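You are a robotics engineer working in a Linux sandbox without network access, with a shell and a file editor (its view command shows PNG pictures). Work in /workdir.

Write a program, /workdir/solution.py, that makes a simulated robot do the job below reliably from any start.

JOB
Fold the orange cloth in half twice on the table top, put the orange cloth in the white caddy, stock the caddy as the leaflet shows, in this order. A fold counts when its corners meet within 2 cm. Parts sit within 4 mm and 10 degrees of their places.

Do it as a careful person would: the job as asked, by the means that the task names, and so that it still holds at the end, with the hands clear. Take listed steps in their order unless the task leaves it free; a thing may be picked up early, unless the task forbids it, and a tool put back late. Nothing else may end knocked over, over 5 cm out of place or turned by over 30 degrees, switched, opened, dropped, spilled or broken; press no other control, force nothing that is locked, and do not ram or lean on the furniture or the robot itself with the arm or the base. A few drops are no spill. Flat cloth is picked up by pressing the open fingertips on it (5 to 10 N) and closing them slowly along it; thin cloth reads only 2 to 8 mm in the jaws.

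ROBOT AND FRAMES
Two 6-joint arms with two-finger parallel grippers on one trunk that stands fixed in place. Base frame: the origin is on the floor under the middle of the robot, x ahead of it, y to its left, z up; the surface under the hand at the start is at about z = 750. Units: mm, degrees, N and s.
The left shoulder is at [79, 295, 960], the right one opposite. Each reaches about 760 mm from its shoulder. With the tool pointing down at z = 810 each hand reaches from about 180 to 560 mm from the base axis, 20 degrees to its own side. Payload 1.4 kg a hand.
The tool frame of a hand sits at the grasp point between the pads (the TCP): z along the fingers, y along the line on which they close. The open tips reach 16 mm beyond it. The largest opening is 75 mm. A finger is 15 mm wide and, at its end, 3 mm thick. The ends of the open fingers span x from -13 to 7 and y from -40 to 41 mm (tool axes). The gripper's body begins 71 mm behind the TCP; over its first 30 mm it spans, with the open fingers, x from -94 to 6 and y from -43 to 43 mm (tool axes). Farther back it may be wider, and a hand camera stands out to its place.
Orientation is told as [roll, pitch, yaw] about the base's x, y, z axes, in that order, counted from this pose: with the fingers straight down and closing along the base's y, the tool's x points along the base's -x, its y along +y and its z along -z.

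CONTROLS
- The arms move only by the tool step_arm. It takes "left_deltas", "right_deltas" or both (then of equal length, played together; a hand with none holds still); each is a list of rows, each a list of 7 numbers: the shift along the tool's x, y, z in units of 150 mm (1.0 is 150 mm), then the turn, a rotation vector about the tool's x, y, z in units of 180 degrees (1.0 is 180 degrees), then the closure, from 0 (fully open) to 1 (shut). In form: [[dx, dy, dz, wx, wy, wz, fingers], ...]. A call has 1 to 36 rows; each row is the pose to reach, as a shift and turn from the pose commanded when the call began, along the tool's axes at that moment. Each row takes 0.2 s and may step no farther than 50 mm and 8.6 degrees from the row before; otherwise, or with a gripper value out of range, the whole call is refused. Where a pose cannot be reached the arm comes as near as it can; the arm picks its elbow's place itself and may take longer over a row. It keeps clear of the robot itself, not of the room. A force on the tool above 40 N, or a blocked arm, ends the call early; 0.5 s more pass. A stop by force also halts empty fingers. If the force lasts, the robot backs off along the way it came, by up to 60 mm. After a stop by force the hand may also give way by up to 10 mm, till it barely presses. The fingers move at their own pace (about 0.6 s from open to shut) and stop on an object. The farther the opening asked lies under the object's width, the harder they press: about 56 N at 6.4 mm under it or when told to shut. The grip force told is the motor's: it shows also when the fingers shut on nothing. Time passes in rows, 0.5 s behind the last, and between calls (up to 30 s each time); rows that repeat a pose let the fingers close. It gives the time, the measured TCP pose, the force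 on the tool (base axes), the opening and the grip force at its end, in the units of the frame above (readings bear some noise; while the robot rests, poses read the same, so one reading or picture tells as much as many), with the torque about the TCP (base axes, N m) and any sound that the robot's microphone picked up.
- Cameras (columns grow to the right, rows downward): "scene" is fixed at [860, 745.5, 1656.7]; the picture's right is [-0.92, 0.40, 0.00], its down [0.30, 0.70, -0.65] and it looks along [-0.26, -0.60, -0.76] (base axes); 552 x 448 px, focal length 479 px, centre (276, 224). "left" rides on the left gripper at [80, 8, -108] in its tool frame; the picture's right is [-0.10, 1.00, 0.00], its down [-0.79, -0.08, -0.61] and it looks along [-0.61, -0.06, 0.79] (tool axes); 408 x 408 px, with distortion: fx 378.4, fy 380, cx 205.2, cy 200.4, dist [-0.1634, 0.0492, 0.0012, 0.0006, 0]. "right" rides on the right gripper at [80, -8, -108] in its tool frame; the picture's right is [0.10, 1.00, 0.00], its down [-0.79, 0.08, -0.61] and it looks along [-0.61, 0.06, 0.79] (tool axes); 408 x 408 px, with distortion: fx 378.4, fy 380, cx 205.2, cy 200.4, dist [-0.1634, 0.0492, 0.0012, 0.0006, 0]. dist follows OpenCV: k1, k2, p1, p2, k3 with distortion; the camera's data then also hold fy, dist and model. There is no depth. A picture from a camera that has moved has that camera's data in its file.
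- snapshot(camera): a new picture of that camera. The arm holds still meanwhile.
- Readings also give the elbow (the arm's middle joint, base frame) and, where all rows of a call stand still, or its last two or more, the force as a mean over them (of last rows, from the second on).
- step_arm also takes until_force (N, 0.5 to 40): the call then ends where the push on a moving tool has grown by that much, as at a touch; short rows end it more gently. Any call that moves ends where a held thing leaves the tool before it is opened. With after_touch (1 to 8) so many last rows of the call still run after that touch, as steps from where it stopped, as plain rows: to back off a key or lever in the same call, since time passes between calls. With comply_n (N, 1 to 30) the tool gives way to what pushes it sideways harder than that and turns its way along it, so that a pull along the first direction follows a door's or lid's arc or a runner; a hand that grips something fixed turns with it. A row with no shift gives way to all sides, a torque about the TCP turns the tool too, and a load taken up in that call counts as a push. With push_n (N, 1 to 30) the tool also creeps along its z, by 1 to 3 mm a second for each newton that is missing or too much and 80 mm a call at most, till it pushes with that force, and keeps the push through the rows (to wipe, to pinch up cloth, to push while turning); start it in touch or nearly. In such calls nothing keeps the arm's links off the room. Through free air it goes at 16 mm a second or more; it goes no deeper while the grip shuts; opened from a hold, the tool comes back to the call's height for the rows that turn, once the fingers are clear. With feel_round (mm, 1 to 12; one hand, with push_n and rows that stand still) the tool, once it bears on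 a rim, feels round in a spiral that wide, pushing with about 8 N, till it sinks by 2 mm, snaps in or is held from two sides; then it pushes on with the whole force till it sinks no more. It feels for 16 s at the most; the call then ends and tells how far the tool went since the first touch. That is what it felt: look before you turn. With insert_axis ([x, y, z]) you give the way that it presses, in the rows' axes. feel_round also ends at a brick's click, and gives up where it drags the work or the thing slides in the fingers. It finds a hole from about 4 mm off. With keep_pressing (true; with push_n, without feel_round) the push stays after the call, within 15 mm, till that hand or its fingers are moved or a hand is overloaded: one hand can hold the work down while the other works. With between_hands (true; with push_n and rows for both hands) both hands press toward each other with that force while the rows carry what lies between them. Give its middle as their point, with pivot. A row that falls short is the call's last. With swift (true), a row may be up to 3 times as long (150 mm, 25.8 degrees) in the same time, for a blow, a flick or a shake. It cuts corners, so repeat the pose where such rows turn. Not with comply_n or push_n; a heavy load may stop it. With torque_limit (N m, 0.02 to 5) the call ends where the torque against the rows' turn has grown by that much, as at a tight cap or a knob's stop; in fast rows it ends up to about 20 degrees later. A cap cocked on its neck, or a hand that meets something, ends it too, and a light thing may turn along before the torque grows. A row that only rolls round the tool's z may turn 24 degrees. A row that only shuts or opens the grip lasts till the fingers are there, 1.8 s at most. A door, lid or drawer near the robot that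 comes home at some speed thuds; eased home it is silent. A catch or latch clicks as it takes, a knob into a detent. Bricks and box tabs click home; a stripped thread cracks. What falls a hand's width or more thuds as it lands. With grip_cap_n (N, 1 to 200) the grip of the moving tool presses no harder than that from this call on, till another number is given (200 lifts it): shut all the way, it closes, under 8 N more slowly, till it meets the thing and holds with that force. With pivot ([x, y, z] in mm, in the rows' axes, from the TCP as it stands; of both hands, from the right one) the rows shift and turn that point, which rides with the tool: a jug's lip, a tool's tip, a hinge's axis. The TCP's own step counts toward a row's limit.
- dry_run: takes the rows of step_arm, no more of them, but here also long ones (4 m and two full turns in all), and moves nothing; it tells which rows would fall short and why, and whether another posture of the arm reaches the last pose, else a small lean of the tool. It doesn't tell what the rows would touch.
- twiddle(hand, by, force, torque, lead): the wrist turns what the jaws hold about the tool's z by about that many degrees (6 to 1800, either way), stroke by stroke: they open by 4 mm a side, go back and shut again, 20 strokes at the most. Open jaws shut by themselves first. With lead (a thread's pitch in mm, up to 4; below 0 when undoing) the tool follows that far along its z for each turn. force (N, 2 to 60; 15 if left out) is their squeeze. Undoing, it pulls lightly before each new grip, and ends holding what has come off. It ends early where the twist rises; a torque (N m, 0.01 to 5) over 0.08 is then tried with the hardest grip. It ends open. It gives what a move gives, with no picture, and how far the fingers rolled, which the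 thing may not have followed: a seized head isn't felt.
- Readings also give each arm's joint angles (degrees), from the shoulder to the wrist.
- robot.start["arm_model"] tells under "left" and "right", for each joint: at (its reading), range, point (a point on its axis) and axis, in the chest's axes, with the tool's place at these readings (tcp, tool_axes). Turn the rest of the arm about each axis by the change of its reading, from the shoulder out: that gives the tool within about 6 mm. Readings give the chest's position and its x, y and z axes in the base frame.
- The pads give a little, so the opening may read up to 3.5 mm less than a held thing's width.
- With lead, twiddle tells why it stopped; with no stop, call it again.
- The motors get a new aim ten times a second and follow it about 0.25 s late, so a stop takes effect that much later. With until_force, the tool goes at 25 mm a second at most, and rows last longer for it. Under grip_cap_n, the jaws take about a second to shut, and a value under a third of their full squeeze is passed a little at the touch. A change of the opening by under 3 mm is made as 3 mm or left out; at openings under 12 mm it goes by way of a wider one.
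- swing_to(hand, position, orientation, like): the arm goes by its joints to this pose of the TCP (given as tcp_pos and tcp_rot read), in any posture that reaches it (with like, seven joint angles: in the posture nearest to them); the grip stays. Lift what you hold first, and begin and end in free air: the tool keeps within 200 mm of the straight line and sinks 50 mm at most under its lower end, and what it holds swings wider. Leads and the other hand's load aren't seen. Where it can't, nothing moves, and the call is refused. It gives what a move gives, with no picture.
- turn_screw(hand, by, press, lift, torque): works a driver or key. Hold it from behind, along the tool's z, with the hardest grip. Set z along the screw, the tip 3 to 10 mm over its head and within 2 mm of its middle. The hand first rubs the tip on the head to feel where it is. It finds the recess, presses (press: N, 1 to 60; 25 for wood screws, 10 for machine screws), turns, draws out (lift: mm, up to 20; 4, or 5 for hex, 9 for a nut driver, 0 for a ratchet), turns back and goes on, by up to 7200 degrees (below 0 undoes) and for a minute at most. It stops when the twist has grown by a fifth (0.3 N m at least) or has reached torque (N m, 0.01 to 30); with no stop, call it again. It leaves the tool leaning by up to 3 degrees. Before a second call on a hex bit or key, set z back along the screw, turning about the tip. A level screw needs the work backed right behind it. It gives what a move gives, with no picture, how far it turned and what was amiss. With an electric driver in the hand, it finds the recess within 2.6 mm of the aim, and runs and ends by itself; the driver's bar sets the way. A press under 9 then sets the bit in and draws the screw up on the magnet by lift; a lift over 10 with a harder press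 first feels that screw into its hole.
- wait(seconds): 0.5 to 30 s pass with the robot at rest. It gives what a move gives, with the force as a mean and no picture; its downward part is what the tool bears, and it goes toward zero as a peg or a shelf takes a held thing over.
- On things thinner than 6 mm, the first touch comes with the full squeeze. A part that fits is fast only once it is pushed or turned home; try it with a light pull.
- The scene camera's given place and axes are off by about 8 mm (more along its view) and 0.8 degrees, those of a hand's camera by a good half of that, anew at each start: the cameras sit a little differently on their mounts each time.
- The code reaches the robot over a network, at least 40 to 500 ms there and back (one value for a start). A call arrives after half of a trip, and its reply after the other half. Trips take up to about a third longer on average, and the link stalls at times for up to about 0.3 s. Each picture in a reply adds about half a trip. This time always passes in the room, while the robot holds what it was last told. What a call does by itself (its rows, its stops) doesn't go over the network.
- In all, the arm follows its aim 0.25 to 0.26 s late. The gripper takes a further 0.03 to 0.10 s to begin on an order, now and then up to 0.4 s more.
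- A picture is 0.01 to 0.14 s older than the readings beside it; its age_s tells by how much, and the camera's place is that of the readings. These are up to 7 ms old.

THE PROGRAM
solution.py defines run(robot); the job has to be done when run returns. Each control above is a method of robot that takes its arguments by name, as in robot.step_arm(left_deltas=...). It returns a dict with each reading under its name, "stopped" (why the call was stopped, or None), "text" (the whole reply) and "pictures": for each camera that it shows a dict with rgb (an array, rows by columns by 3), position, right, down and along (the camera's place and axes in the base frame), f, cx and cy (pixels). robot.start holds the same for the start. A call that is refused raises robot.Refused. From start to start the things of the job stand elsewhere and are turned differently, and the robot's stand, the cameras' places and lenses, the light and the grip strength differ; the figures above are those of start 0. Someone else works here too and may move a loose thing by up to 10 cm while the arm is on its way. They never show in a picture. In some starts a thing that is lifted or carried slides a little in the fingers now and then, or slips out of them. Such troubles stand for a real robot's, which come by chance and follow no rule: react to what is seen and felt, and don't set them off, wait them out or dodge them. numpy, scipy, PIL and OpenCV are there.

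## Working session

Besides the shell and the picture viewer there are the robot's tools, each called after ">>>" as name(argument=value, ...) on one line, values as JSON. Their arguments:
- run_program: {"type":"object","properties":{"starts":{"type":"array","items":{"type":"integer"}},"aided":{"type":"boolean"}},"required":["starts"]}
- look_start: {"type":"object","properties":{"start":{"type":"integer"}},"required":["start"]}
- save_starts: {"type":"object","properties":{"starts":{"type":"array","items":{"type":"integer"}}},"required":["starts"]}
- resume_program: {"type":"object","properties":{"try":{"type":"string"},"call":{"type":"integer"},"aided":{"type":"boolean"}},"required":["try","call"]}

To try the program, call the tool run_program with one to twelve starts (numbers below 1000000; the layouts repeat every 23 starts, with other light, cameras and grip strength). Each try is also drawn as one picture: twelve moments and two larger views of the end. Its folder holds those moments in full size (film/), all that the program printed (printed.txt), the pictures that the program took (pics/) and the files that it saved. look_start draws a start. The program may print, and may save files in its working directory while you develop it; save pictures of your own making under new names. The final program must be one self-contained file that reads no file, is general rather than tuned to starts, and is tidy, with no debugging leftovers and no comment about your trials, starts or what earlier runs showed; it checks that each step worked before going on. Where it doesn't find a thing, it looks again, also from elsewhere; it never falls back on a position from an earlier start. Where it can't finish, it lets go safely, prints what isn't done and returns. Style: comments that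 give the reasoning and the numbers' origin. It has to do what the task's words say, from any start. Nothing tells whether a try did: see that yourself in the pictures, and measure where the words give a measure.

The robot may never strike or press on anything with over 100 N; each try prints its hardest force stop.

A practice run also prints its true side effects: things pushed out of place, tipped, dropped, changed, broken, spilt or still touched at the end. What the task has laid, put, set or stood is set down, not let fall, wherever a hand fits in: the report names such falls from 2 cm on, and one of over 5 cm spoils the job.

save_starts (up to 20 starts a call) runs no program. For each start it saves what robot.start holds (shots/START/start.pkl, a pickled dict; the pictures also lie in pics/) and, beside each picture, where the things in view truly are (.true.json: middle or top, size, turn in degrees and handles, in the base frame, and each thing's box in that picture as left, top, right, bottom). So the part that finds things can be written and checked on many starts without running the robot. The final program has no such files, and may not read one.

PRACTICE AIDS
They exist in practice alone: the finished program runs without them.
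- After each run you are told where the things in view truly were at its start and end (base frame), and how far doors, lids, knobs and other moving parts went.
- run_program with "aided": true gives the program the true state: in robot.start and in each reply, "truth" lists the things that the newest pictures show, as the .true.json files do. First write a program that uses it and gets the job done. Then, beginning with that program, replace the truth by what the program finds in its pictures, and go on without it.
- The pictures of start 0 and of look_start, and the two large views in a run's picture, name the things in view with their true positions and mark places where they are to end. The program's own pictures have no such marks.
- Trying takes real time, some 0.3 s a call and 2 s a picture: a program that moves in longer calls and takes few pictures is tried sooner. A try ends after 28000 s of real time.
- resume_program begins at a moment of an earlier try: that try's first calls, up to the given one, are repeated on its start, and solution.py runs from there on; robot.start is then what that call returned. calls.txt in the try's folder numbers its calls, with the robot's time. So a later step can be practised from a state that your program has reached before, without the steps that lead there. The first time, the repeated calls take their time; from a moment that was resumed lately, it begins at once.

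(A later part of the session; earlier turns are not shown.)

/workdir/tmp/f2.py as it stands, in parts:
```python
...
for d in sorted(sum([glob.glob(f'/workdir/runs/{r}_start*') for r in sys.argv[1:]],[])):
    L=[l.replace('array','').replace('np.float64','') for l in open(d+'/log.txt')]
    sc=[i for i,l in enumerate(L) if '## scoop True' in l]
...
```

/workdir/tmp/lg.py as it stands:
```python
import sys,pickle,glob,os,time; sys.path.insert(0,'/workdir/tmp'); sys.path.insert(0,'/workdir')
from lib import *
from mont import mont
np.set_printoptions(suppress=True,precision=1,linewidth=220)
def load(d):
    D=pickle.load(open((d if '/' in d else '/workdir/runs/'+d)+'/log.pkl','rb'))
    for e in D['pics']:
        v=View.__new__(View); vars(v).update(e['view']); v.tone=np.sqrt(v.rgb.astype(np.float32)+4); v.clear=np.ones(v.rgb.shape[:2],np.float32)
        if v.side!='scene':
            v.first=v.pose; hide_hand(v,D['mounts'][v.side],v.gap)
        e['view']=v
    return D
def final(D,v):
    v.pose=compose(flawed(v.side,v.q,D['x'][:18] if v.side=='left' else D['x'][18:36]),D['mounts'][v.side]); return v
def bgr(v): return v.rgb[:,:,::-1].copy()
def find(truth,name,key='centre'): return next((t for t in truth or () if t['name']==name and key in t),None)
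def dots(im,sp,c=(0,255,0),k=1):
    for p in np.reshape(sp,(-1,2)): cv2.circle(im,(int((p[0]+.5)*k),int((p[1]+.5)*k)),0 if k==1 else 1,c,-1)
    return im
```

>>> run_program(starts=[2438,2440,2442,2445,2449,2451,2455,2456], aided=true)

```text
start 2438: the program ran to its end; ended at 572 s after 313 calls; force stops 0; side effects: none; picture: runs/039_start2438/film.png
truly, at the start (base frame, mm): orange cloth middle [488.0, 83.0, 754.0], its own corners [[494.0, 257.0, 754.0], [314.0, 86.0, 753.0], [494.0, -81.0, 753.0], [648.0, 69.0, 753.0]], 97% lying open; white caddy top [723.0, 281.0, 754.0], turned -135.0 degrees; sealed blue spray middle [315.0, 48.0, 814.0], turned -55.0 degrees; small refill bottle middle [352.0, -32.0, 800.0], turned -54.0 degrees; small water bottle middle [290.0, -35.0, 800.0], turned -44.0 degrees; orange funnel middle [390.0, -92.0, 787.0], turned -54.0 degrees; neck brush middle [336.0, -130.0, 812.0], turned -54.0 degrees; kit board middle [329.0, -55.0, 769.0], turned -144.0 degrees; wiping cloth middle [429.0, -272.0, 760.0], its own corners [[439.0, -219.0, 753.0], [548.0, -249.0, 753.0], [480.0, -316.0, 760.0], [297.0, -264.0, 767.0]], 65% lying open; sponge middle [580.0, -99.0, 766.0]; small funnel middle [665.0, -7.0, 784.0], turned -45.0 degrees; label middle [659.0, -239.0, 751.0], turned -45.0 degrees; bottle carton lid middle [569.0, -457.0, 878.0], turned to -0.0 degrees (shut 0.0, open 150.0); dust cap middle [740.0, -101.0, 862.0], turned -5.0 degrees; black spray button middle [740.0, -101.0, 863.0], slid to -0.0 (shut 0.0, open 6.0)
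truly, at the end (base frame, mm): orange cloth middle [705.0, 242.0, 771.0], its own corners [[754.0, 329.0, 764.0], [753.0, 344.0, 774.0], [653.0, 285.0, 764.0], [604.0, 234.0, 757.0]], 31% lying open; sealed blue spray middle [875.0, 227.0, 812.0], turned 31.0 degrees; small refill bottle middle [839.0, 196.0, 798.0], turned -161.0 degrees; small water bottle middle [800.0, 162.0, 798.0], turned 161.0 degrees; orange funnel middle [756.0, 126.0, 785.0], turned -49.0 degrees; neck brush middle [724.0, 97.0, 810.0], turned -14.0 degrees; bottle carton lid middle [569.0, -457.0, 878.0], turned to -0.0 degrees (shut 0.0, open 150.0); wiping cloth middle [429.0, -272.0, 760.0], its own corners [[439.0, -219.0, 753.0], [548.0, -249.0, 753.0], [480.0, -316.0, 760.0], [297.0, -264.0, 767.0]], 65% lying open; bottle carton middle [576.0, -449.0, 814.0], turned -45.0 degrees
truly, parts that move: bottle carton lid turns from 0 (shut) to 150 (open) degrees: -0 at the start, -0 to -0 on the way, -0 at the end; black spray button slides from 0 (shut) to 6 (open) mm: -0 at the start, -0 to -0 on the way, -0 at the end; white spray button slides from 0 (shut) to 6 (open) mm: -0 at the start, -0 to -0 on the way, -0 at the end
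found 38| clear 62| s 2.9 2.6 F1 1 [26, 16] 179| s 6.5 F2 0 [28, 162, 9, 173, 163, 36] 254| s 74.9 s 74.9 s 7.9 in 1 [179, 115, 15, 73, 109, 187] 344| drawn 374| spr 407| ref 437| wat 465| fun 497| bru 536| back [20. 11. -4.] [178, 116, 15, 71, 110, 185] 569| Not done: second fold

start 2440: the program ran to its end; ended at 709 s after 344 calls; force stops 0; side effects: none; picture: runs/039_start2440/film.png
truly, at the start (base frame, mm): orange cloth middle [500.0, 116.0, 754.0], its own corners [[505.0, 290.0, 754.0], [326.0, 118.0, 753.0], [507.0, -48.0, 753.0], [660.0, 104.0, 753.0]], 97% lying open; white caddy top [723.0, 281.0, 754.0], turned -135.0 degrees; sealed blue spray middle [324.0, -83.0, 814.0], turned -50.0 degrees; small refill bottle middle [266.0, -46.0, 800.0], turned -121.0 degrees; small water bottle middle [306.0, -7.0, 800.0], turned -50.0 degrees; orange funnel middle [310.0, 51.0, 781.0], turned 35.0 degrees; neck brush middle [368.0, -138.0, 812.0], turned -50.0 degrees; kit board middle [354.0, -64.0, 769.0], turned -140.0 degrees; wiping cloth middle [429.0, -272.0, 760.0], its own corners [[439.0, -219.0, 753.0], [548.0, -249.0, 753.0], [480.0, -316.0, 760.0], [297.0, -264.0, 767.0]], 65% lying open; sponge middle [580.0, -99.0, 766.0]
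truly, at the end (base frame, mm): orange cloth middle [717.0, 234.0, 772.0], its own corners [[634.0, 229.0, 774.0], [641.0, 234.0, 770.0], [645.0, 224.0, 765.0], [645.0, 238.0, 786.0]], 26% lying open; white caddy top [725.0, 270.0, 754.0], turned -137.0 degrees; sealed blue spray middle [882.0, 244.0, 812.0], turned 108.0 degrees; small refill bottle middle [846.0, 211.0, 798.0], turned 42.0 degrees; small water bottle middle [809.0, 176.0, 798.0], turned 111.0 degrees; orange funnel middle [767.0, 137.0, 785.0], turned 39.0 degrees; neck brush middle [735.0, 107.0, 810.0], turned 6.0 degrees; bottle carton lid middle [569.0, -457.0, 878.0], turned to -0.0 degrees (shut 0.0, open 150.0); wiping cloth middle [429.0, -272.0, 760.0], its own corners [[439.0, -219.0, 753.0], [548.0, -249.0, 753.0], [480.0, -316.0, 760.0], [297.0, -264.0, 767.0]], 65% lying open; bottle carton middle [576.0, -449.0, 814.0], turned -45.0 degrees
truly, parts that move: bottle carton lid turns from 0 (shut) to 150 (open) degrees: -0 at the start, -0 to -0 on the way, -0 at the end; black spray button slides from 0 (shut) to 6 (open) mm: -0 at the start, -0 to -0 on the way, -0 at the end; white spray button slides from 0 (shut) to 6 (open) mm: -0 at the start, -0 to -0 on the way, -0 at the end
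found 46| clear 46| s 57.0 57.0 s 57.0 57.0 s 57.0 57.0 s 2.4 2.6 F1 1 [7, 15] 206| s 4.4 F2 1 [12, 13, 7, 10, 14, 6] 338| s 7.9 in 1 [15, 11, 10, 14, 12, 5] 382| drawn 409| spr 469| ref 512| wat 567| fun 607| bru 645| back [ 7.  9. -1.] [14, 11, 9, 14, 12, 6] 705| The job is done.

start 2442: the program ran to its end; ended at 229 s after 104 calls; force stops 0; side effects: none; picture: runs/039_start2442/film.png
truly, at the start (base frame, mm): orange cloth middle [479.0, -26.0, 754.0], its own corners [[483.0, 149.0, 754.0], [305.0, -25.0, 753.0], [487.0, -190.0, 753.0], [639.0, -37.0, 753.0]], 97% lying open; white caddy top [688.0, 175.0, 754.0], turned -135.0 degrees; sealed blue spray middle [271.0, -231.0, 814.0], turned -171.0 degrees; small refill bottle middle [380.0, -70.0, 771.0], turned 67.0 degrees; small water bottle middle [293.0, -160.0, 800.0], turned -35.0 degrees; orange funnel middle [374.0, -209.0, 787.0], turned -44.0 degrees; neck brush middle [328.0, -257.0, 812.0], turned -44.0 degrees; kit board middle [308.0, -184.0, 769.0], turned -134.0 degrees; wiping cloth middle [394.0, -378.0, 760.0], its own corners [[404.0, -325.0, 753.0], [512.0, -355.0, 753.0], [445.0, -422.0, 760.0], [262.0, -370.0, 767.0]], 65% lying open; sponge middle [544.0, -205.0, 766.0]; small funnel middle [629.0, -113.0, 784.0], turned -45.0 degrees; label middle [599.0, -369.0, 751.0], turned -45.0 degrees; black spray button middle [705.0, -207.0, 863.0], slid to -0.0 (shut 0.0, open 6.0); label middle [623.0, -345.0, 751.0], turned -45.0 degrees; sprayer middle [705.0, -207.0, 806.0], turned -5.0 degrees; label backing card middle [629.0, -375.0, 750.0], turned -45.0 degrees
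truly, at the end (base frame, mm): orange cloth middle [407.0, 71.0, 756.0], its own corners [[457.0, 194.0, 758.0], [277.0, 31.0, 758.0], [279.0, 36.0, 752.0], [462.0, 196.0, 753.0]], 52% lying open; white caddy top [688.0, 175.0, 754.0], turned -135.0 degrees; sealed blue spray middle [271.0, -231.0, 814.0], turned -171.0 degrees; small refill bottle middle [243.0, -163.0, 800.0], turned -79.0 degrees; small water bottle middle [293.0, -160.0, 800.0], turned -35.0 degrees; orange funnel middle [374.0, -209.0, 787.0], turned -44.0 degrees; neck brush middle [328.0, -257.0, 812.0], turned -44.0 degrees; wiping cloth middle [394.0, -378.0, 760.0], its own corners [[404.0, -325.0, 753.0], [512.0, -355.0, 753.0], [445.0, -422.0, 760.0], [262.0, -370.0, 767.0]], 65% lying open; bottle carton lid middle [533.0, -563.0, 878.0], turned to -0.0 degrees (shut 0.0, open 150.0); kit board middle [308.0, -184.0, 769.0], turned -134.0 degrees; bottle carton middle [541.0, -555.0, 814.0], turned -45.0 degrees
truly, parts that move: black spray button slides from 0 (shut) to 6 (open) mm: -0 at the start, -0 to -0 on the way, -0 at the end; bottle carton lid turns from 0 (shut) to 150 (open) degrees: -0 at the start, -0 to -0 on the way, -0 at the end; white spray button slides from 0 (shut) to 6 (open) mm: -0 at the start, -0 to -0 on the way, -0 at the end
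found 48| clear 83| s 2.5 3.5 F1 1 [4, 5] 175| [Trouble: the left hand was stopped on its way: out of reach] [Trouble: the left hand was stopped on its way: out of reach] [Given up: the left hand was stopped on its way: out of reach] Not done: second fold, cloth in the caddy, spray in its hole, refill bottle in its hole, water bottle in its hole, funnel in its hole, brush in its hole

start 2445: the program ran to its end; ended at 1015 s after 533 calls; force stops 0; side effects: kit water on the floor; picture: runs/039_start2445/film.png
truly, at the start (base frame, mm): orange cloth middle [549.0, 127.0, 754.0], its own corners [[557.0, 301.0, 754.0], [375.0, 132.0, 753.0], [553.0, -38.0, 753.0], [708.0, 111.0, 753.0]], 98% lying open; table top top [920.0, 72.0, 750.0], turned -45.0 degrees; white caddy top [759.0, 316.0, 754.0], turned -135.0 degrees; sealed blue spray middle [251.0, -78.0, 766.0], turned 121.0 degrees; small refill bottle middle [365.0, -24.0, 800.0], turned 66.0 degrees; small water bottle middle [318.0, 21.0, 800.0], turned 43.0 degrees; orange funnel middle [461.0, -35.0, 787.0], turned 46.0 degrees; neck brush middle [389.0, -107.0, 812.0], turned -59.0 degrees; kit board middle [388.0, -32.0, 769.0], turned -149.0 degrees; wiping cloth middle [465.0, -237.0, 760.0], its own corners [[475.0, -184.0, 753.0], [583.0, -213.0, 753.0], [516.0, -281.0, 760.0], [332.0, -229.0, 767.0]], 65% lying open; sponge middle [615.0, -64.0, 766.0]
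truly, at the end (base frame, mm): orange cloth middle [768.0, 299.0, 773.0], its own corners [[785.0, 364.0, 758.0], [772.0, 382.0, 763.0], [797.0, 370.0, 765.0], [775.0, 364.0, 758.0]], 25% lying open; table top top [920.0, 72.0, 750.0], turned -45.0 degrees; white caddy top [759.0, 317.0, 754.0], turned -136.0 degrees; sealed blue spray middle [916.0, 293.0, 812.0], turned -145.0 degrees; small refill bottle middle [880.0, 259.0, 798.0], turned 114.0 degrees; small water bottle middle [198.0, 227.0, 18.0], turned 38.0 degrees; orange funnel middle [804.0, 186.0, 785.0], turned 126.0 degrees; neck brush middle [771.0, 154.0, 810.0], turned 35.0 degrees; bottle carton lid middle [604.0, -421.0, 878.0], turned to -0.0 degrees (shut 0.0, open 150.0); wiping cloth middle [465.0, -237.0, 760.0], its own corners [[475.0, -184.0, 753.0], [583.0, -213.0, 753.0], [516.0, -281.0, 760.0], [332.0, -229.0, 767.0]], 65% lying open; bottle carton middle [612.0, -414.0, 814.0], turned -45.0 degrees
truly, parts that move: bottle carton lid turns from 0 (shut) to 150 (open) degrees: -0 at the start, -0 to -0 on the way, -0 at the end; black spray button slides from 0 (shut) to 6 (open) mm: -0 at the start, -0 to -0 on the way, -0 at the end
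found 41| clear 41| s 2.4 2.4 F1 1 [12, 13] 123| s 4.3 F2 0 [14, 43, 21, 37, 23, 14] 190| s 9.5 in 1 [10, 29, 23, 23, 14, 18] 235| drawn 258| [Trouble: no hand can take the spray and set it down] [Trouble: not found: water bottle] spr 438| ref 491| [Trouble: not found: water bottle] [Trouble: not found: water bottle] [Trouble: not found: water bottle] [Trouble: not found: water bottle] [Trouble: not found: water bottle] [Trouble: not found: water bottle] [Trouble: not found: water bottle] fun 897| bru 954| back [ 0.  0. -1.] [10, 28, 22, 23, 13, 18] 1010| Not done: second fold, water bottle in its hole

start 2449: the program ran to its end; ended at 280 s after 129 calls; force stops 0; side effects: none; picture: runs/039_start2449/film.png
truly, at the start (base frame, mm): orange cloth middle [515.0, 10.0, 754.0], its own corners [[518.0, 184.0, 754.0], [340.0, 11.0, 753.0], [523.0, -154.0, 753.0], [674.0, -1.0, 753.0]], 97% lying open; white caddy top [723.0, 210.0, 754.0], turned -135.0 degrees; sealed blue spray middle [201.0, -201.0, 765.0], turned -36.0 degrees; small refill bottle middle [344.0, -117.0, 800.0], turned -44.0 degrees; small water bottle middle [272.0, -90.0, 800.0], turned -44.0 degrees; orange funnel middle [334.0, -37.0, 781.0], turned -57.0 degrees; neck brush middle [345.0, -216.0, 812.0], turned -44.0 degrees; kit board middle [325.0, -143.0, 769.0], turned -134.0 degrees; wiping cloth middle [429.0, -343.0, 760.0], its own corners [[439.0, -290.0, 753.0], [548.0, -319.0, 753.0], [480.0, -387.0, 760.0], [297.0, -335.0, 767.0]], 65% lying open; sponge middle [580.0, -170.0, 766.0]; small funnel middle [665.0, -78.0, 784.0], turned -45.0 degrees; label middle [635.0, -333.0, 751.0], turned -45.0 degrees; label middle [659.0, -309.0, 751.0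], turned -45.0 degrees
truly, at the end (base frame, mm): orange cloth middle [446.0, 105.0, 756.0], its own corners [[495.0, 228.0, 759.0], [320.0, 61.0, 761.0], [316.0, 68.0, 756.0], [497.0, 231.0, 753.0]], 53% lying open; white caddy top [723.0, 210.0, 754.0], turned -135.0 degrees; sealed blue spray middle [201.0, -201.0, 765.0], turned -36.0 degrees; small refill bottle middle [344.0, -117.0, 800.0], turned -44.0 degrees; small water bottle middle [272.0, -90.0, 800.0], turned -44.0 degrees; orange funnel middle [334.0, -37.0, 781.0], turned -57.0 degrees; neck brush middle [345.0, -216.0, 812.0], turned -44.0 degrees; wiping cloth middle [429.0, -343.0, 760.0], its own corners [[439.0, -290.0, 753.0], [548.0, -319.0, 753.0], [480.0, -387.0, 760.0], [297.0, -335.0, 767.0]], 65% lying open; bottle carton lid middle [569.0, -527.0, 878.0], turned to -0.0 degrees (shut 0.0, open 150.0); kit board middle [325.0, -143.0, 769.0], turned -134.0 degrees; bottle carton middle [576.0, -520.0, 814.0], turned -45.0 degrees
truly, parts that move: bottle carton lid turns from 0 (shut) to 150 (open) degrees: -0 at the start, -0 to -0 on the way, -0 at the end; black spray button slides from 0 (shut) to 6 (open) mm: -0 at the start, -0 to -0 on the way, -0 at the end; white spray button slides from 0 (shut) to 6 (open) mm: -0 at the start, -0 to -0 on the way, -0 at the end
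found 44| clear 44| s 2.7 3.1 F1 1 [4, 8] 169| s 75.1 s 75.1 s 75.1 s 75.1 [Trouble: the folded cloth's end could not be taken] s 75.1 s 75.1 s 75.1 s 75.1 [Trouble: the folded cloth's end could not be taken] [Given up: the folded cloth's end could not be taken] Not done: second fold, cloth in the caddy, spray in its hole, refill bottle in its hole, water bottle in its hole, funnel in its hole, brush in its hole

start 2451: the program ran to its end; ended at 925 s after 509 calls; force stops 0; side effects: none; picture: runs/039_start2451/film.png
truly, at the start (base frame, mm): orange cloth middle [431.0, 324.0, 754.0], its own corners [[313.0, 452.0, 754.0], [304.0, 204.0, 753.0], [550.0, 210.0, 753.0], [554.0, 426.0, 753.0]], 97% lying open; white caddy top [463.0, 610.0, 754.0], turned -90.0 degrees; sealed blue spray middle [443.0, 43.0, 814.0], turned -4.0 degrees; small refill bottle middle [372.0, 26.0, 800.0], turned 86.0 degrees; small water bottle middle [452.0, 207.0, 771.0], turned 172.0 degrees; orange funnel middle [518.0, 102.0, 787.0], turned -4.0 degrees; neck brush middle [512.0, 36.0, 812.0], turned -4.0 degrees; small funnel middle [625.0, 365.0, 784.0], turned 0.0 degrees; white caddy middle [491.0, 610.0, 768.0], turned -90.0 degrees; sponge middle [630.0, 240.0, 766.0]; kit board middle [451.0, 79.0, 769.0], turned -94.0 degrees
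truly, at the end (base frame, mm): orange cloth middle [472.0, 592.0, 768.0], its own corners [[425.0, 663.0, 757.0], [411.0, 656.0, 765.0], [422.0, 649.0, 770.0], [379.0, 526.0, 757.0]], 35% lying open; white caddy top [464.0, 601.0, 754.0], turned -93.0 degrees; sealed blue spray middle [595.0, 690.0, 812.0], turned 83.0 degrees; small refill bottle middle [593.0, 641.0, 798.0], turned 175.0 degrees; small water bottle middle [591.0, 590.0, 798.0], turned 151.0 degrees; orange funnel middle [587.0, 534.0, 785.0], turned 164.0 degrees; neck brush middle [585.0, 491.0, 810.0], turned 82.0 degrees; white caddy middle [492.0, 599.0, 768.0], turned -93.0 degrees
truly, parts that move: black spray button slides from 0 (shut) to 6 (open) mm: -0 at the start, -0 to -0 on the way, -0 at the end; bottle carton lid turns from 0 (shut) to 150 (open) degrees: -0 at the start, -0 to -0 on the way, -0 at the end; white spray button slides from 0 (shut) to 6 (open) mm: -0 at the start, -0 to -0 on the way, -0 at the end
found 48| clear 75| s 2.7 3.8 F1 1 [14, 12] 162| s 4.6 F2 0 [15, 29, 32, 23, 15, 47] 241| s 75.1 s 8.4 in 1 [145, 14, 16, 130, 15, 135] 327| drawn 358| spr 390| ref 416| wat 441| fun 470| bru 505| [Trouble: the caddy could not be drawn to its place] [Trouble: the caddy could not be drawn to its place] [Trouble: the caddy could not be drawn to its place] [Trouble: the caddy could not be drawn to its place] back [ 8.  3. -3.] [145, 13, 16, 130, 14, 134] 920| Not done: second fold

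start 2455: the program ran to its end; ended at 482 s after 288 calls; force stops 0; side effects: none; picture: runs/039_start2455/film.png
truly, at the start (base frame, mm): orange cloth middle [498.0, -82.0, 754.0], its own corners [[375.0, 41.0, 754.0], [376.0, -207.0, 753.0], [621.0, -190.0, 753.0], [616.0, 25.0, 753.0]], 97% lying open; table top top [800.0, 152.0, 750.0], turned 0.0 degrees; white caddy top [513.0, 210.0, 754.0], turned -90.0 degrees; sealed blue spray middle [402.0, -267.0, 814.0], turned -135.0 degrees; small refill bottle middle [467.0, -237.0, 800.0], turned 64.0 degrees; small water bottle middle [417.0, -352.0, 800.0], turned -4.0 degrees; orange funnel middle [531.0, -246.0, 787.0], turned 12.0 degrees; neck brush middle [545.0, -311.0, 812.0], turned 12.0 degrees; white caddy middle [541.0, 210.0, 768.0], turned -90.0 degrees; kit board middle [474.0, -287.0, 769.0], turned -78.0 degrees
truly, at the end (base frame, mm): orange cloth middle [525.0, 222.0, 773.0], its own corners [[476.0, 274.0, 771.0], [473.0, 273.0, 783.0], [482.0, 281.0, 790.0], [480.0, 276.0, 767.0]], 24% lying open; table top top [800.0, 152.0, 750.0], turned 0.0 degrees; white caddy top [519.0, 207.0, 754.0], turned -91.0 degrees; sealed blue spray middle [647.0, 300.0, 812.0], turned -46.0 degrees; small refill bottle middle [646.0, 251.0, 798.0], turned 153.0 degrees; small water bottle middle [645.0, 200.0, 798.0], turned 82.0 degrees; orange funnel middle [644.0, 143.0, 785.0], turned 38.0 degrees; neck brush middle [643.0, 100.0, 810.0], turned 100.0 degrees; kit board middle [474.0, -287.0, 769.0], turned -78.0 degrees
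truly, parts that move: black spray button slides from 0 (shut) to 6 (open) mm: -0 at the start, -0 to -0 on the way, -0 at the end
found 42| clear 65| s 2.4 2.2 F1 1 [2, 4] 134| s 6.0 F2 0 [1, 16, 5, 12, 13, 6] 202| s 10.4 in 1 [4, 11, 3, 5, 8, 7] 247| drawn 271| spr 340| ref 364| wat 393| fun 420| bru 446| back [ 1.  5. -1.] [4, 12, 3, 5, 9, 8] 478| Not done: second fold

start 2456: the program ran to its end; ended at 343 s after 166 calls; force stops 0; side effects: none; picture: runs/039_start2456/film.png
truly, at the start (base frame, mm): orange cloth middle [474.0, 5.0, 754.0], its own corners [[466.0, 179.0, 754.0], [300.0, -5.0, 753.0], [492.0, -158.0, 753.0], [634.0, 4.0, 753.0]], 98% lying open; white caddy top [688.0, 175.0, 754.0], turned -135.0 degrees; sealed blue spray middle [272.0, -198.0, 814.0], turned -25.0 degrees; small refill bottle middle [282.0, -72.0, 800.0], turned 171.0 degrees; small water bottle middle [244.0, -123.0, 800.0], turned 50.0 degrees; orange funnel middle [424.0, -204.0, 781.0], turned -110.0 degrees; neck brush middle [292.0, -240.0, 812.0], turned -53.0 degrees; wiping cloth middle [394.0, -378.0, 760.0], its own corners [[404.0, -325.0, 753.0], [512.0, -354.0, 753.0], [445.0, -422.0, 760.0], [262.0, -370.0, 767.0]], 65% lying open; bottle carton lid middle [533.0, -563.0, 878.0], turned to -0.0 degrees (shut 0.0, open 150.0); bottle carton middle [541.0, -555.0, 814.0], turned -45.0 degrees; kit board middle [283.0, -165.0, 769.0], turned -143.0 degrees; label middle [599.0, -369.0, 751.0], turned -45.0 degrees
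truly, at the end (base frame, mm): orange cloth middle [406.0, 69.0, 756.0], its own corners [[454.0, 194.0, 759.0], [277.0, 22.0, 758.0], [281.0, 33.0, 751.0], [465.0, 193.0, 753.0]], 53% lying open; white caddy top [688.0, 175.0, 754.0], turned -135.0 degrees; sealed blue spray middle [272.0, -198.0, 814.0], turned -25.0 degrees; small refill bottle middle [236.0, -315.0, 794.0], turned 82.0 degrees; small water bottle middle [244.0, -123.0, 800.0], turned 50.0 degrees; orange funnel middle [424.0, -204.0, 781.0], turned -110.0 degrees; neck brush middle [292.0, -240.0, 812.0], turned -53.0 degrees; wiping cloth middle [394.0, -378.0, 760.0], its own corners [[404.0, -325.0, 753.0], [512.0, -354.0, 753.0], [445.0, -422.0, 760.0], [262.0, -370.0, 767.0]], 65% lying open; bottle carton lid middle [533.0, -563.0, 878.0], turned to -0.0 degrees (shut 0.0, open 150.0); kit board middle [283.0, -165.0, 769.0], turned -143.0 degrees; bottle carton middle [541.0, -555.0, 814.0], turned -45.0 degrees
truly, parts that move: bottle carton lid turns from 0 (shut) to 150 (open) degrees: -0 at the start, -0 to -0 on the way, -0 at the end; black spray button slides from 0 (shut) to 6 (open) mm: -0 at the start, -0 to -0 on the way, -0 at the end
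found 43| clear 71| s 2.7 3.5 F1 1 [9, 8] 173| [Trouble: the left hand was stopped on its way: out of reach] s 75.1 [Trouble: the left hand was stopped on its way: out of reach] [Given up: the left hand was stopped on its way: out of reach] Not done: second fold, cloth in the caddy, spray in its hole, refill bottle in its hole, water bottle in its hole, funnel in its hole, brush in its hole
```

```bash
cd /workdir; python tmp/f2.py 039 2>&1 | cut -c1-200; python tmp/ext.py 039
```

```text
039_start2438
   F1 lying y [35. 13.] top-bottom laid [ 9. 13. -6. 19.] free [  4. -26.   2. -16.] seeks 1
   F2 side 1 jaws  35., -10.,  -1. gap 6.5 tip 360.2,  -3.3,   5.9 lay 70., 16.,  1. pre y [ 20.  -7. -20.  -3.]
      pre      outer-inner [-2. 17. -1.] 
      scooped  outer-inner [  2.  13. -29.] 
      laid     outer-inner [-152.  -21.  -45.] rel bottom [  -2.  -28.   -9.  -43. -161.  -64.] z [  3.   1.  30. -15.] y0 21.0
      free     outer-inner [-160.  -29.  -22.] rel bottom [  -2.  -28.   -1.  -36. -161.  -65.] z [  3.   0.   8. -14.] y0 21.0
      dragged  outer-inner [-180.  -25.  -19.] rel bottom [  -1.  -25.    6.  -34. -174.  -59.] z [  3.  -4.   4. -15.] y0 15.0
      in       outer-inner [-113.  -20.  -13.] rel bottom [177.  27. 186.  15.  73.  -5.] z [ 7. 15. 26. 13.] y0 113.0
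039_start2440
   F1 lying y [31. 21.] top-bottom laid [  0.  10. -16.   5.] free [ -6.   2. -12. -10.] seeks 1
   F2 side -1 jaws 45., 10.,  1. gap 4.4 tip 162.4,  -0.4,   8.1 lay  30. , -16.7,  -1.  pre y [  5.  -5. -17. -18.]
      pre      outer-inner [-9. -1. -8.] 
      scooped  outer-inner [-8.  2. -3.] 
      laid     outer-inner [-2.  6. -5.] rel bottom [-8. -9. -4.  0. -6.  6.] z [ 3.  9. 37. 32.] y0 1.0
      free     outer-inner [-6. 11.  7.] rel bottom [ -9.  -9.  -4. -13. -10.  -2.] z [ 4.  9. 17. 24.] y0 -5.0
      dragged  outer-inner [-6. 11.  7.] rel bottom [ -9.  -9.  -4. -13. -10.  -2.] z [ 4.  9. 17. 24.] y0 -5.0
      in       outer-inner [-15.   2.  12.] rel bottom [ -6.  -9.   4. -11. -11.  -9.] z [16. 21. 25. 37.] y0 149.0
/workdir/runs/039_start2442 short
039_start2445
   F1 lying y [17. 20.] top-bottom laid [-11.   7. -13.  28.] free [-10.   6. -10.  -9.] seeks 1
   F2 side 1 jaws 30.,  0., -1. gap 4.3 tip 371.4,   1.2,  10.  lay 60. ,  8.4,  1.  pre y [ -9.  -2. -26. -17.]
      pre      outer-inner [10.  9. -4.] 
      scooped  outer-inner [ 12.   7. -13.] 
      laid     outer-inner [19. 19. -9.] rel bottom [11.  8.  3. -2. 22. 17.] z [ 3.  9. 37. 28.] y0 -9.0
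      free     outer-inner [19. 39.  2.] rel bottom [ 11.   9.   6. -12.  25.  27.] z [ 3.  8. 12. 14.] y0 -10.0
      dragged  outer-inner [16. 38.  3.] rel bottom [ 10.   7.   7. -12.  23.  26.] z [ 2.  8. 11. 14.] y0 -12.0
      in       outer-inner [12. 26.  3.] rel bottom [  7.   7.   9. -16.  21.  10.] z [ 9.  8. 13. 16.] y0 147.0
/workdir/runs/039_start2449 short
039_start2451
   F1 lying y [ 4. 45.] top-bottom laid [10. 13. -4. 21.] free [  9. -11.   3. -12.] seeks 1
   F2 side 1 jaws  40., -40.,  -1. gap 4.6 tip 366.3,  -0.2,  11.9 lay 60. , 43.9,  1.  pre y [  0. -15. -20.  -6.]
      pre      outer-inner [-0. 14.  3.] 
      scooped  outer-inner [-2.  2. -2.] 
      laid     outer-inner [ 1.  4. -3.] rel bottom [ -4. -14. -14.  -5. -13.  -1.] z [ 3. 11. 35. 32.] y0 1.0
      free     outer-inner [ 0. 29.  3.] rel bottom [ -3. -15. -18. -43. -18. -14.] z [ 3.  8. 15. 18.] y0 3.0
      dragged  outer-inner [-8. 17.  3.] rel bottom [ -3. -14. -16. -42. -24. -25.] z [ 3.  7. 12. 15.] y0 11.0
      in       outer-inner [-8. 11.  5.] rel bottom [140.  39. 133.  25. 125.  36.] z [ 7.  7. 15. 20.] y0 89.0
039_start2455
   F1 lying y [18. 16.] top-bottom laid [ 2. 10. -1. 14.] free [2. 1. 2. 4.] seeks 1
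   F2 side 1 jaws  35., -10.,  -1. gap 6.0 tip 364. ,   1.4,   8.5 lay 40. , 17.2,  1.  pre y [ -6.  -6. -17. -21.]
      pre      outer-inner [-3. -4. -8.] 
      scooped  outer-inner [-2. -1. -4.] 
      laid     outer-inner [ 6.  9. -6.] rel bottom [-1.  1. -5. 12.  1. 21.] z [ 0.  7. 38. 32.] y0 -18.0
      free     outer-inner [ 9. 13.  6.] rel bottom [-1.  0. -6. -1.  3. 12.] z [-3.  4. 14. 20.] y0 -25.0
      dragged  outer-inner [11. 12.  5.] rel bottom [-1.  1. -5.  1.  6. 13.] z [-1.  6. 13. 18.] y0 -21.0
      in       outer-inner [7. 9. 6.] rel bottom [-1. -4. -2. -7.  5.  2.] z [19. 23. 35. 41.] y0 132.0
/workdir/runs/039_start2456 short
2438 29 2 rect 255 130 -3 n 504 gaps [26, 16] dy [-26. -16.]
2438 41 4 rect 182 138 -7 n 432 gaps [28, 163, 8, 174, 163, 36] dy [-28.  29.]
2440 35 2 rect 256 128 -3 n 497 gaps [6, 16] dy [  2. -10.]
2440 51 4 rect 123 124 2 n 486 gaps [13, 13, 6, 10, 14, 7] dy [-11.  -9.]
2442 25 2 rect 253 120 3 n 630 gaps [4, 6] dy [-1.  3.]
2445 21 2 rect 259 126 -1 n 504 gaps [12, 13] dy [ 6. -9.]
2445 31 4 rect 146 151 8 n 584 gaps [14, 43, 22, 37, 23, 13] dy [  9. -39.]
2449 23 2 rect 253 123 1 n 431 gaps [4, 8] dy [2. 8.]
2451 25 2 rect 255 132 9 n 485 gaps [14, 12] dy [-11. -12.]
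2451 38 4 rect 125 147 -7 n 370 gaps [15, 29, 32, 23, 15, 47] dy [-15. -29.]
2455 23 2 rect 246 121 -1 n 565 gaps [2, 4] dy [1. 4.]
2455 33 4 rect 123 146 6 n 553 gaps [1, 16, 5, 12, 13, 6] dy [  0. -13.]
2456 25 2 rect 255 123 -11 n 471 gaps [9, 9] dy [-8.  5.]
```

```bash
cd /workdir; for s in 2442 2449; do echo == $s; sed -n '/@@ F1/,$p' runs/039_start$s/log.txt | grep -v "^  File\|^    \|vantage\|see_edge\|corner" | sed 's/array//g; s/np.float64//g' | cut -c1-230 | head -42; done
```

```text
== 2442
 174.7 c81 @@ F1 1 [4, 5]
 174.7 c81 route (3, (0.0)) 0.00s
 176.7 c82   go l 4 [255.2 -46.9 189.4] e [0.8 0.9 0.9] [ 0.1 -0.3  0.7] F [ 2.8 -1.8  0.5] gap 74.6  
 176.7 c83 PIC 26 left measure
 176.7 c83 ## measure [144.7   9.2 392.1  23.7] T 153,7,9 397,24,11 392,21,6 149,8,3 0.1s
 176.7 c83 ## choose 0.0 0.1s
 176.7 c83 route (8, (0.0)) 0.00s
 179.4 c84   go l 7 [178.5  36.7  47. ] e [1.4 1.  0.1] [ 0.1 -0.7 -0.5] F [-2.8  1.3  1.1] gap 0.0  
 179.4 c84 route (20, (0.0)) 0.00s
 185.6 c85   go r 27 [352.9  54.8  46.9] e [ 0.5 -0.3 -0.1] [-0.2 -0.  -0.1] F [-1.7 -1.5 -0.8] gap 0.0  
 185.6 c86 PIC 27 left g
 185.6 c86 ## has_moved False 0.0s
 185.6 c87 PIC 28 right g
 185.6 c87 ## has_moved False 0.0s
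 188.7 c88   go l 8 [180.4  35.2   4.9] e [ 1.9 -0.2  4.1] [-0.2 -0.7  0.4] F [ 0.9 -0.5  3. ] gap 0.0  
 188.7 c88   go r 8 [357.   53.    3.5] e [1.3 1.4 3. ] [ 0.2 -0.3 -0.2] F [0.2 0.1 2.7] gap 0.0  
 190.9 c89   go l 7 [178.2  21.8   4.3] e [ 8.2 -5.1  6.6] [-0.9 -1.9 -0.2] F [ 2.1 -3.1  2.6] gap 0.0  
 190.9 c89   go r 7 [356.2  14.7   2.8] e [6.5 1.7 6.9] [ 0.5 -1.  -0.3] F [-0.6 -2.9  3.4] gap 0.0  
 192.0 c90   go l 2 [178.3  18.6   4.7] e [ 1.3 -0.4  0.4] [-0.1 -0.4 -0. ] F [ 2.8 -1.7  2.3] gap 0.0  
 192.0 c90   go r 2 [355.9  14.5   3. ] e [0.1 0.6 0.1] [ 0.  -0.  -0.1] F [-0.3 -3.2  2.6] gap 0.0  
 193.2 c91   go l 2 [178.   19.2   3.9] e [ 3.5 -1.1  5.9] [-0.3 -0.9  0. ] F [ 0.2 -1.4  5.1] gap 0.0  
 193.2 c91   go r 2 [355.9  14.7   2.7] e [4.4 3.4 7.1] [ 0.7 -1.3 -0. ] F [ 0.9 -0.6  4. ] gap 0.0  
 195.1 c92   go l 6 [177.5  18.3  61.7] e [-0.2  1.  -2.2] [-0.   0.3 -0.4] F [-0.6  0.6 -1.7] gap 0.0  
 195.1 c92   go r 6 [356.4  14.4  62.4] e [-0.5 -0.2 -0.3] [ 0.1  0.2 -0.1] F [-0.4  0.3 -1.3] gap 0.0  
 195.1 c92 ## drag [180.3  36.3 353.   54.2] [179.2  18.8 352.6  16. ] 0.3s
 195.1 c92 route (21, (0.0)) 0.00s
 201.3 c93   go r 27 [782.7 300.6 238.2] e [-1.1 -0.   3.8] [-0.9 -0.6  0.3] F [ 1.8 -0.9  1.7] gap 0.0  
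 201.3 c93 route (6, (0.0)) 0.00s
 203.5 c94   go l 7 [257.6 -47.9 189.3] e [-1.6  0.6  0.8] [-0.   0.2  0.9] F [ 2.2 -0.9  0.5] gap 74.8  
 203.5 c95 PIC 29 left measure
 203.5 c95 ## measure [141.5  -3.7 386.6 -18.3] T 150,-7,8 392,-19,8 387,-21,2 145,-5,3 0.1s
 203.5 c95 ## choose 26.0 0.3s
 203.5 c95 ## choose 47373.6 0.3s
 203.5 c95 ## rolling 26.0 1 left [ 30. -10.  -1.] [60.  16.8  1. ] 0.6s
 203.5 c95 route (12, (0.0)) 0.01s
 208.3 c96   go l 15 [363.1  -5.   83.7] e [-1.3  3.3  5. ] [0.7 0.5 0.5] F [-0.1 -0.2  0.7] gap 74.8 out of reach left hand out of reach, approached as far as the arm can: row 15 (row 15: the arm would meet the robot's body; shor
 210.1 c97   go l 5 [412.8  -3.3 118. ] e [ 1.2 -2.1 -0.4] [-0.8 -0.3 -0. ] F [ 1.2  0.5 -1.2] gap 74.8  
 210.1 c97 route (3, (0.0)) 0.00s
 211.6 c98   go l 4 [362.4  -7.2  80.4] e [-2.3  5.2  1.9] [1.2 0.9 0.4] F [-0.4 -0.3  0.9] gap 74.8 out of reach left hand out of reach, approached as far as the arm can: row 4 (row 4: the arm would meet the robot's body; short b
 211.6 c98 TROUBLE Traceback (most recent call last):
<run_path>.Trouble: the left hand was stopped on its way: out of reach

== 2449
 169.4 c76 @@ F1 1 [4, 8]
 169.4 c76 route (9, (0.0)) 0.00s
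 172.2 c77   go l 8 [283.4 -20.2 192.3] e [-1.3 -1.5 -1.6] [-0.1  0.3  0.4] F [-2.   1.3 -1.1] gap 74.5  
 172.2 c78 PIC 24 left measure
 172.2 c78 ## measure [149.5  -1.2 393.4  -6.4] T 155,0,9 396,2,12 394,-6,7 151,-2,3 0.1s
 172.2 c78 ## choose 0.0 0.2s
 172.2 c78 route (5, (0.0)) 0.00s
 174.7 c79   go l 6 [185.7  24.6  45.8] e [ 1.8 -0.5 -1.2] [ 0.2 -0.2  0.1] F [-3.   0.6  0.4] gap 0.0  
 174.7 c79 route (21, (0.0)) 0.00s
 180.6 c80   go r 25 [357.4  28.7  47.5] e [ 1.1 -1.   0.5] [-0.2 -0.2  0.2] F [-1.6 -2.   0.2] gap 0.0  
 180.6 c81 PIC 25 left g
 180.6 c81 ## has_moved False 0.0s
 180.6 c82 PIC 26 right g
 180.6 c82 ## has_moved False 0.0s
 183.7 c83   go l 8 [185.2  25.5   4.9] e [ 5.5 -1.1  3.8] [-0.3 -1.3 -0. ] F [ 1.2 -0.4  5.7] gap 0.0  
 183.7 c83   go r 8 [360.   25.6   5.7] e [1.6 2.6 6.4] [ 0.7 -0.5  0. ] F [ 0.3 -0.3  3.4] gap 0.0  
 185.2 c84   go l 4 [179.5  19.7   5.6] e [-0.4 -3.7  7.6] [-0.4 -0.3 -0.1] F [-3.5 -0.4  2.6] gap 0.0  
 185.2 c84   go r 4 [354.7  15.    5. ] e [ 3.3 -2.   7.7] [ 0.1 -0.4 -0.7] F [-0.8 -4.3  3. ] gap 0.0  
 186.4 c85   go l 2 [179.3  21.3   5. ] e [ 4.1 -1.3  6.4] [-0.3 -0.9 -0.2] F [ 0.2 -1.   4.7] gap 0.0  
 186.4 c85   go r 2 [354.4  15.    4.2] e [4.3 3.5 7.9] [ 0.7 -1.1 -0.1] F [1.8 1.1 6.4] gap 0.0  
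 188.5 c86   go l 6 [180.6  18.1  61.2] e [-2.9  1.3 -3.9] [ 0.1  0.8 -0. ] F [-0.2  0.3 -1.4] gap 0.0  
 188.5 c86   go r 6 [354.2  14.3  64.5] e [-0.3  0.5  0.4] [ 0.5 -0.   0.1] F [ 0.  -1.1 -0.4] gap 0.0  
 188.5 c86 ## drag [186.6  23.  357.5  27.1] [178.6  18.8 349.3  16. ] 0.3s
 188.5 c86 route (21, (0.0)) 0.00s
 188.5 c86 route (14, (0.0)) 0.00s
 191.7 c87   go l 12 [ 154.1 -345.1  236.9] e [-5.5 -6.5  2.6] [-0.6  0.7  0.2] F [1.2 0.2 1. ] gap 0.0  
 191.7 c87 route (21, (0.0)) 0.00s
 197.5 c88   go r 25 [815.2 312.8 237.9] e [-1.7  3.1  3.7] [0.  0.1 0.2] F [ 1.  -0.1  1.1] gap 0.0  
 197.5 c88 route (15, (0.0)) 0.00s
 200.7 c89   go l 12 [270.2 -32.1 190.1] e [ 1.  -1.  -1.9] [-0.  -0.4  0. ] F [-2.7  1.7 -0.6] gap 75.1  
 200.7 c90 PIC 27 left measure
 200.7 c90 ## measure [142.7  -1.7 386.4 -18. ] T 148,-4,9 390,-10,11 388,-17,6 145,-5,3 0.1s
 200.7 c90 ## choose 2.6 0.3s
 200.7 c90 ## choose 77319.8 0.3s
 200.7 c90 ## rolling 2.6 1 left [ 35. -10.  -1.] [60.  17.6  1. ] 0.6s
 200.7 c90 route (17, (0.0)) 0.00s
 205.7 c91   go l 16 [363.7  -2.8  85.1] e [0.8 0.2 3.6] [-0.6  0.   0.5] F [ 0.2 -0.1 -1.1] gap 75.1  
 205.7 c92 PIC 28 left scoop
 205.7 c92 ## scoop False [('l', 1, ([ 35., -10.,  -1.]), 75.1, ([364.9,  -2.1,  87. ]), None)]
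 205.7 c93 PIC 29 left scoop
 205.7 c93 STATE scooped 29 T 148,-4,9 390,-10,11 388,-17,6 145,-5,3
 205.7 c93 route (15, (0.0)) 0.00s
```

```bash
cd /workdir; grep -h "out of reach" runs/039_*/log.txt | grep " go " | cut -c1-420 | sed 's/F \[.*gap//' ; sed -n '/## rolling 2.6 1/,$p' runs/039_start2449/log.txt | grep "corner\|PIC\|scoop\|measure" | sed 's/array//g' | cut -c1-150 | head -20; cat show.py
```

```text
 208.3 c96   go l 15 [363.1  -5.   83.7] e [-1.3  3.3  5. ] [0.7 0.5 0.5]  74.8 out of reach left hand out of reach, approached as far as the arm can: row 15 (row 15: the arm would meet the robot's body; short by 9.0 mm and 0.0 degrees)
 211.6 c98   go l 4 [362.4  -7.2  80.4] e [-2.3  5.2  1.9] [1.2 0.9 0.4]  74.8 out of reach left hand out of reach, approached as far as the arm can: row 4 (row 4: the arm would meet the robot's body; short by 9.0 mm and 0.0 degrees)
 219.6 c101   go l 14 [363.9  -9.8  84.2] e [-4.7  6.1  5.8] [2.  1.5 0.4]  74.8 out of reach left hand out of reach, approached as far as the arm can: row 13 (row 13: the arm would meet the robot's body; short by 9.0 mm and 0.0 degrees)
 223.1 c103   go l 4 [362.5  -6.1  81.3] e [-1.3  4.7  2.7] [1.3 0.8 0.9]  74.8 out of reach left hand out of reach, approached as far as the arm can: row 4 (row 4: the arm would meet the robot's body; short by 9.0 mm and 0.0 degrees)
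 205.7 c99   go l 16 [365.3  -6.7  85.7] e [-3.2  3.9  7.1] [0.6 0.5 0.2]  74.8 out of reach left hand out of reach, approached as far as the arm can: row 16 (row 16: the arm would meet the robot's body; short by 10.0 mm and 0.0 degrees)
 208.9 c101   go l 4 [363.   -5.8  83. ] e [-0.9  4.7  4.4] [1.  0.6 0.6]  74.8 out of reach left hand out of reach, approached as far as the arm can: row 4 (row 4: the arm would meet the robot's body; short by 9.0 mm and 0.0 degrees)
 222.7 c108   go l 7 [362.5   1.3  76.3] e [ 6.5  2.7 75. ] [ 0.1 -0.2  0. ]  74.8 out of reach left hand out of reach, approached as far as the arm can: row 1 (row 1: the arm would meet the robot's body; short by 14.0 mm and 1.0 degrees)
 227.9 c111   go l 16 [373.5   1.7  -1.8] e [ -36.9 -120.9 -186.6] [  9.4 -27.9 -67.4]  75.1 out of reach left hand out of reach, approached as far as the arm can: row 1 (row 1: the arm would meet the robot's body; short by 21.0 mm and 1.0 degrees) stops so far: 1
 333.8 c163   go l 17 [363.1 -18.   93.2] e [-6.5 16.3 14.7] [ 2.1  1.  -0.5]  74.5 out of reach left hand out of reach, approached as far as the arm can: row 16 (row 16: the arm would meet the robot's body; short by 11.0 mm and 0.0 degrees) stops so far: 1
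 336.8 c165   go l 4 [360.1 -14.4  86.4] e [-1.8 15.7  7.9] [2.8 1.4 0.2]  74.5 out of reach left hand out of reach, approached as far as the arm can: row 3 (row 3: the arm would meet the robot's body; short by 11.0 mm and 0.0 degrees) stops so far: 1
 205.7 c92 PIC 28 left scoop
 205.7 c92 corner (-1,) None
 205.7 c92 corner (1,) [387.7  -4.7]
 205.7 c92 ## scoop False [('l', 1, ([ 35., -10.,  -1.]), 75.1, ([364.9,  -2.1,  87. ]), None)]
 205.7 c93 PIC 29 left scoop
 205.7 c93 STATE scooped 29 T 148,-4,9 390,-10,11 388,-17,6 145,-5,3
 210.4 c95 PIC 30 left measure
 210.4 c95 corner (-1,) [143.6   1.2]
 210.4 c95 corner (1,) [385.8 -16.3]
 210.4 c95 ## measure [143.6   1.2 385.8 -16.3] T 148,-4,9 390,-10,11 388,-17,6 145,-5,3 0.1s
 215.3 c97 PIC 31 left scoop
 215.3 c97 corner (-1,) None
 215.3 c97 corner (1,) [387.3  -4.6]
 215.3 c97 ## scoop False [('l', 1, ([ 35., -10.,  -1.]), 75.1, ([364.3,  -0.8,  86.2]), None)]
 215.3 c98 PIC 32 left scoop
 215.3 c98 STATE scooped 32 T 148,-4,9 390,-10,11 388,-17,6 145,-5,3
 220.1 c100 PIC 33 left measure
 220.1 c100 corner (-1,) [143.9   1.4]
 220.1 c100 corner (1,) [385.7 -16.6]
 220.1 c100 ## measure [143.9   1.4 385.7 -16.6] T 148,-4,9 390,-10,11 388,-17,6 145,-5,3 0.1s
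import sys; sys.path.insert(0,'/workdir/tmp')
from lg import *
# show.py cols scale run i,j,k [run i,j,k ...]
cols,scale=int(sys.argv[1]),float(sys.argv[2]); ims=[];lb=[]
for run,idx in zip(sys.argv[3::2],sys.argv[4::2]):
    L=pickle.load(open(f'runs/{run}/log.pkl','rb'))['pics']
    for i in map(int,idx.split(',')):
        im=L[i]['view']['rgb'][:,:,::-1]; s=L[i]['view']['side']
        ims.append(im[:340] if s!='scene' else im[60:400,100:508]); lb.append(f'{run[9:]}:{i}{s[0]}')
mont(ims,'tmp/a.png',cols,scale,lb)
```

```bash
cd /workdir; python show.py 4 0.95 039_start2449 27,28 039_start2438 27,28,29,33,34,35 ; grep "PIC\|## seek\|## lay\|STATE\|## scoop" runs/039_start2438/log.txt | sed 's/array//g; s/np.float64//g' | sed -n '22,62p' | cut -c1-200
```

```text
 140.7 c71 PIC 21 left scoop
 140.7 c72 PIC 22 right scoop
 140.7 c73 PIC 23 right g
 148.3 c77 ## scoop True [('l', -1, ([40.,  0.,  1.]), 2.9, ([167.1,  -1.7,   7.2]), ([-20.6, -16. ])), ('r', 1, ([ 30., -30.,   1.]), 2.6, ([371.4,  -3.4,   9.6]), ([ 22.3, -12.5]))]
 148.3 c78 PIC 24 left scoop
 148.3 c78 STATE scooped 24 T 147,-11,20 385,-12,32 396,217,3 154,221,3
 161.3 c83 PIC 25 left g
 161.3 c84 PIC 26 right g
 161.3 c84 ## seek {-1: ([147.4,  29.7]), 1: ([388. ,  15.7])} 0.1s
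 165.0 c87 PIC 27 left let_go
 165.0 c87 STATE laid [(([173.4,  54.3,  14.4]), ([-20.6, -16. ]), ([27.,  0.,  1.])), (([367.1,  42.8,  14.5]), ([ 22.3, -12.5]), ([ 27., -30.,   1.]))] 27 T 153,48,31 383,32,40 389,13,6 144,35,3
 168.2 c89 PIC 28 left let_go
 168.2 c89 STATE free 28 T 148,7,3 392,-5,4 390,11,3 144,33,3
 168.2 c89 ## lay {-1: ([151.4,  29.7]), 1: ([392. ,  21.7])} 0.1s
 178.6 c93 PIC 29 left measure
 180.8 c95 PIC 30 left measure
 188.6 c98 PIC 31 left g
 188.6 c99 PIC 32 right g
 203.5 c107 PIC 33 left measure
 208.2 c109 PIC 34 left scoop
 220.1 c113 ## scoop True [('l', 1, ([ 35., -10.,  -1.]), 6.5, ([360.2,  -3.3,   5.9]), ([ 21.2, -14.4]))]
 220.1 c114 PIC 35 left scoop
 220.1 c114 STATE scooped 35 T 139,-7,1 377,-20,32 379,-7,3 135,21,3
 232.5 c117 PIC 36 left g
 232.5 c117 ## seek {-1: ([140.7,  -6.2])} 0.1s
 237.6 c120 PIC 37 left let_go
 237.6 c120 STATE laid [(([163.5,   6.2,  16.8]), ([ 21.2, -14.4]), ([70., 16.,  1.]))] 37 T 137,-7,1 144,-22,30 296,-43,-15 135,21,3
 240.9 c122 PIC 38 left let_go
 240.9 c122 STATE free 38 T 137,-7,0 136,-15,8 296,-44,-14 135,21,3
 240.9 c122 ## lay {-1: ([140.7,  -6.2])} 0.1s
 245.1 c124 PIC 39 left measure
 248.0 c126 PIC 40 left measure
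 253.5 c128 PIC 41 left measure
 255.6 c130 PIC 42 left locate
 259.3 c132 PIC 43 left measure
 261.9 c134 PIC 44 left measure
 267.2 c136 PIC 45 left scoop
 267.2 c137 PIC 46 left g
 283.1 c142 ## scoop False [('l', -1, ([ 50., -20.,   1.]), 74.9, ([184.6,  -9. ,  45.9]), None)]
 283.1 c143 PIC 47 left scoop
 283.1 c143 STATE scooped 47 T 136,-9,-2 131,-17,6 304,-44,-14 134,18,3
```

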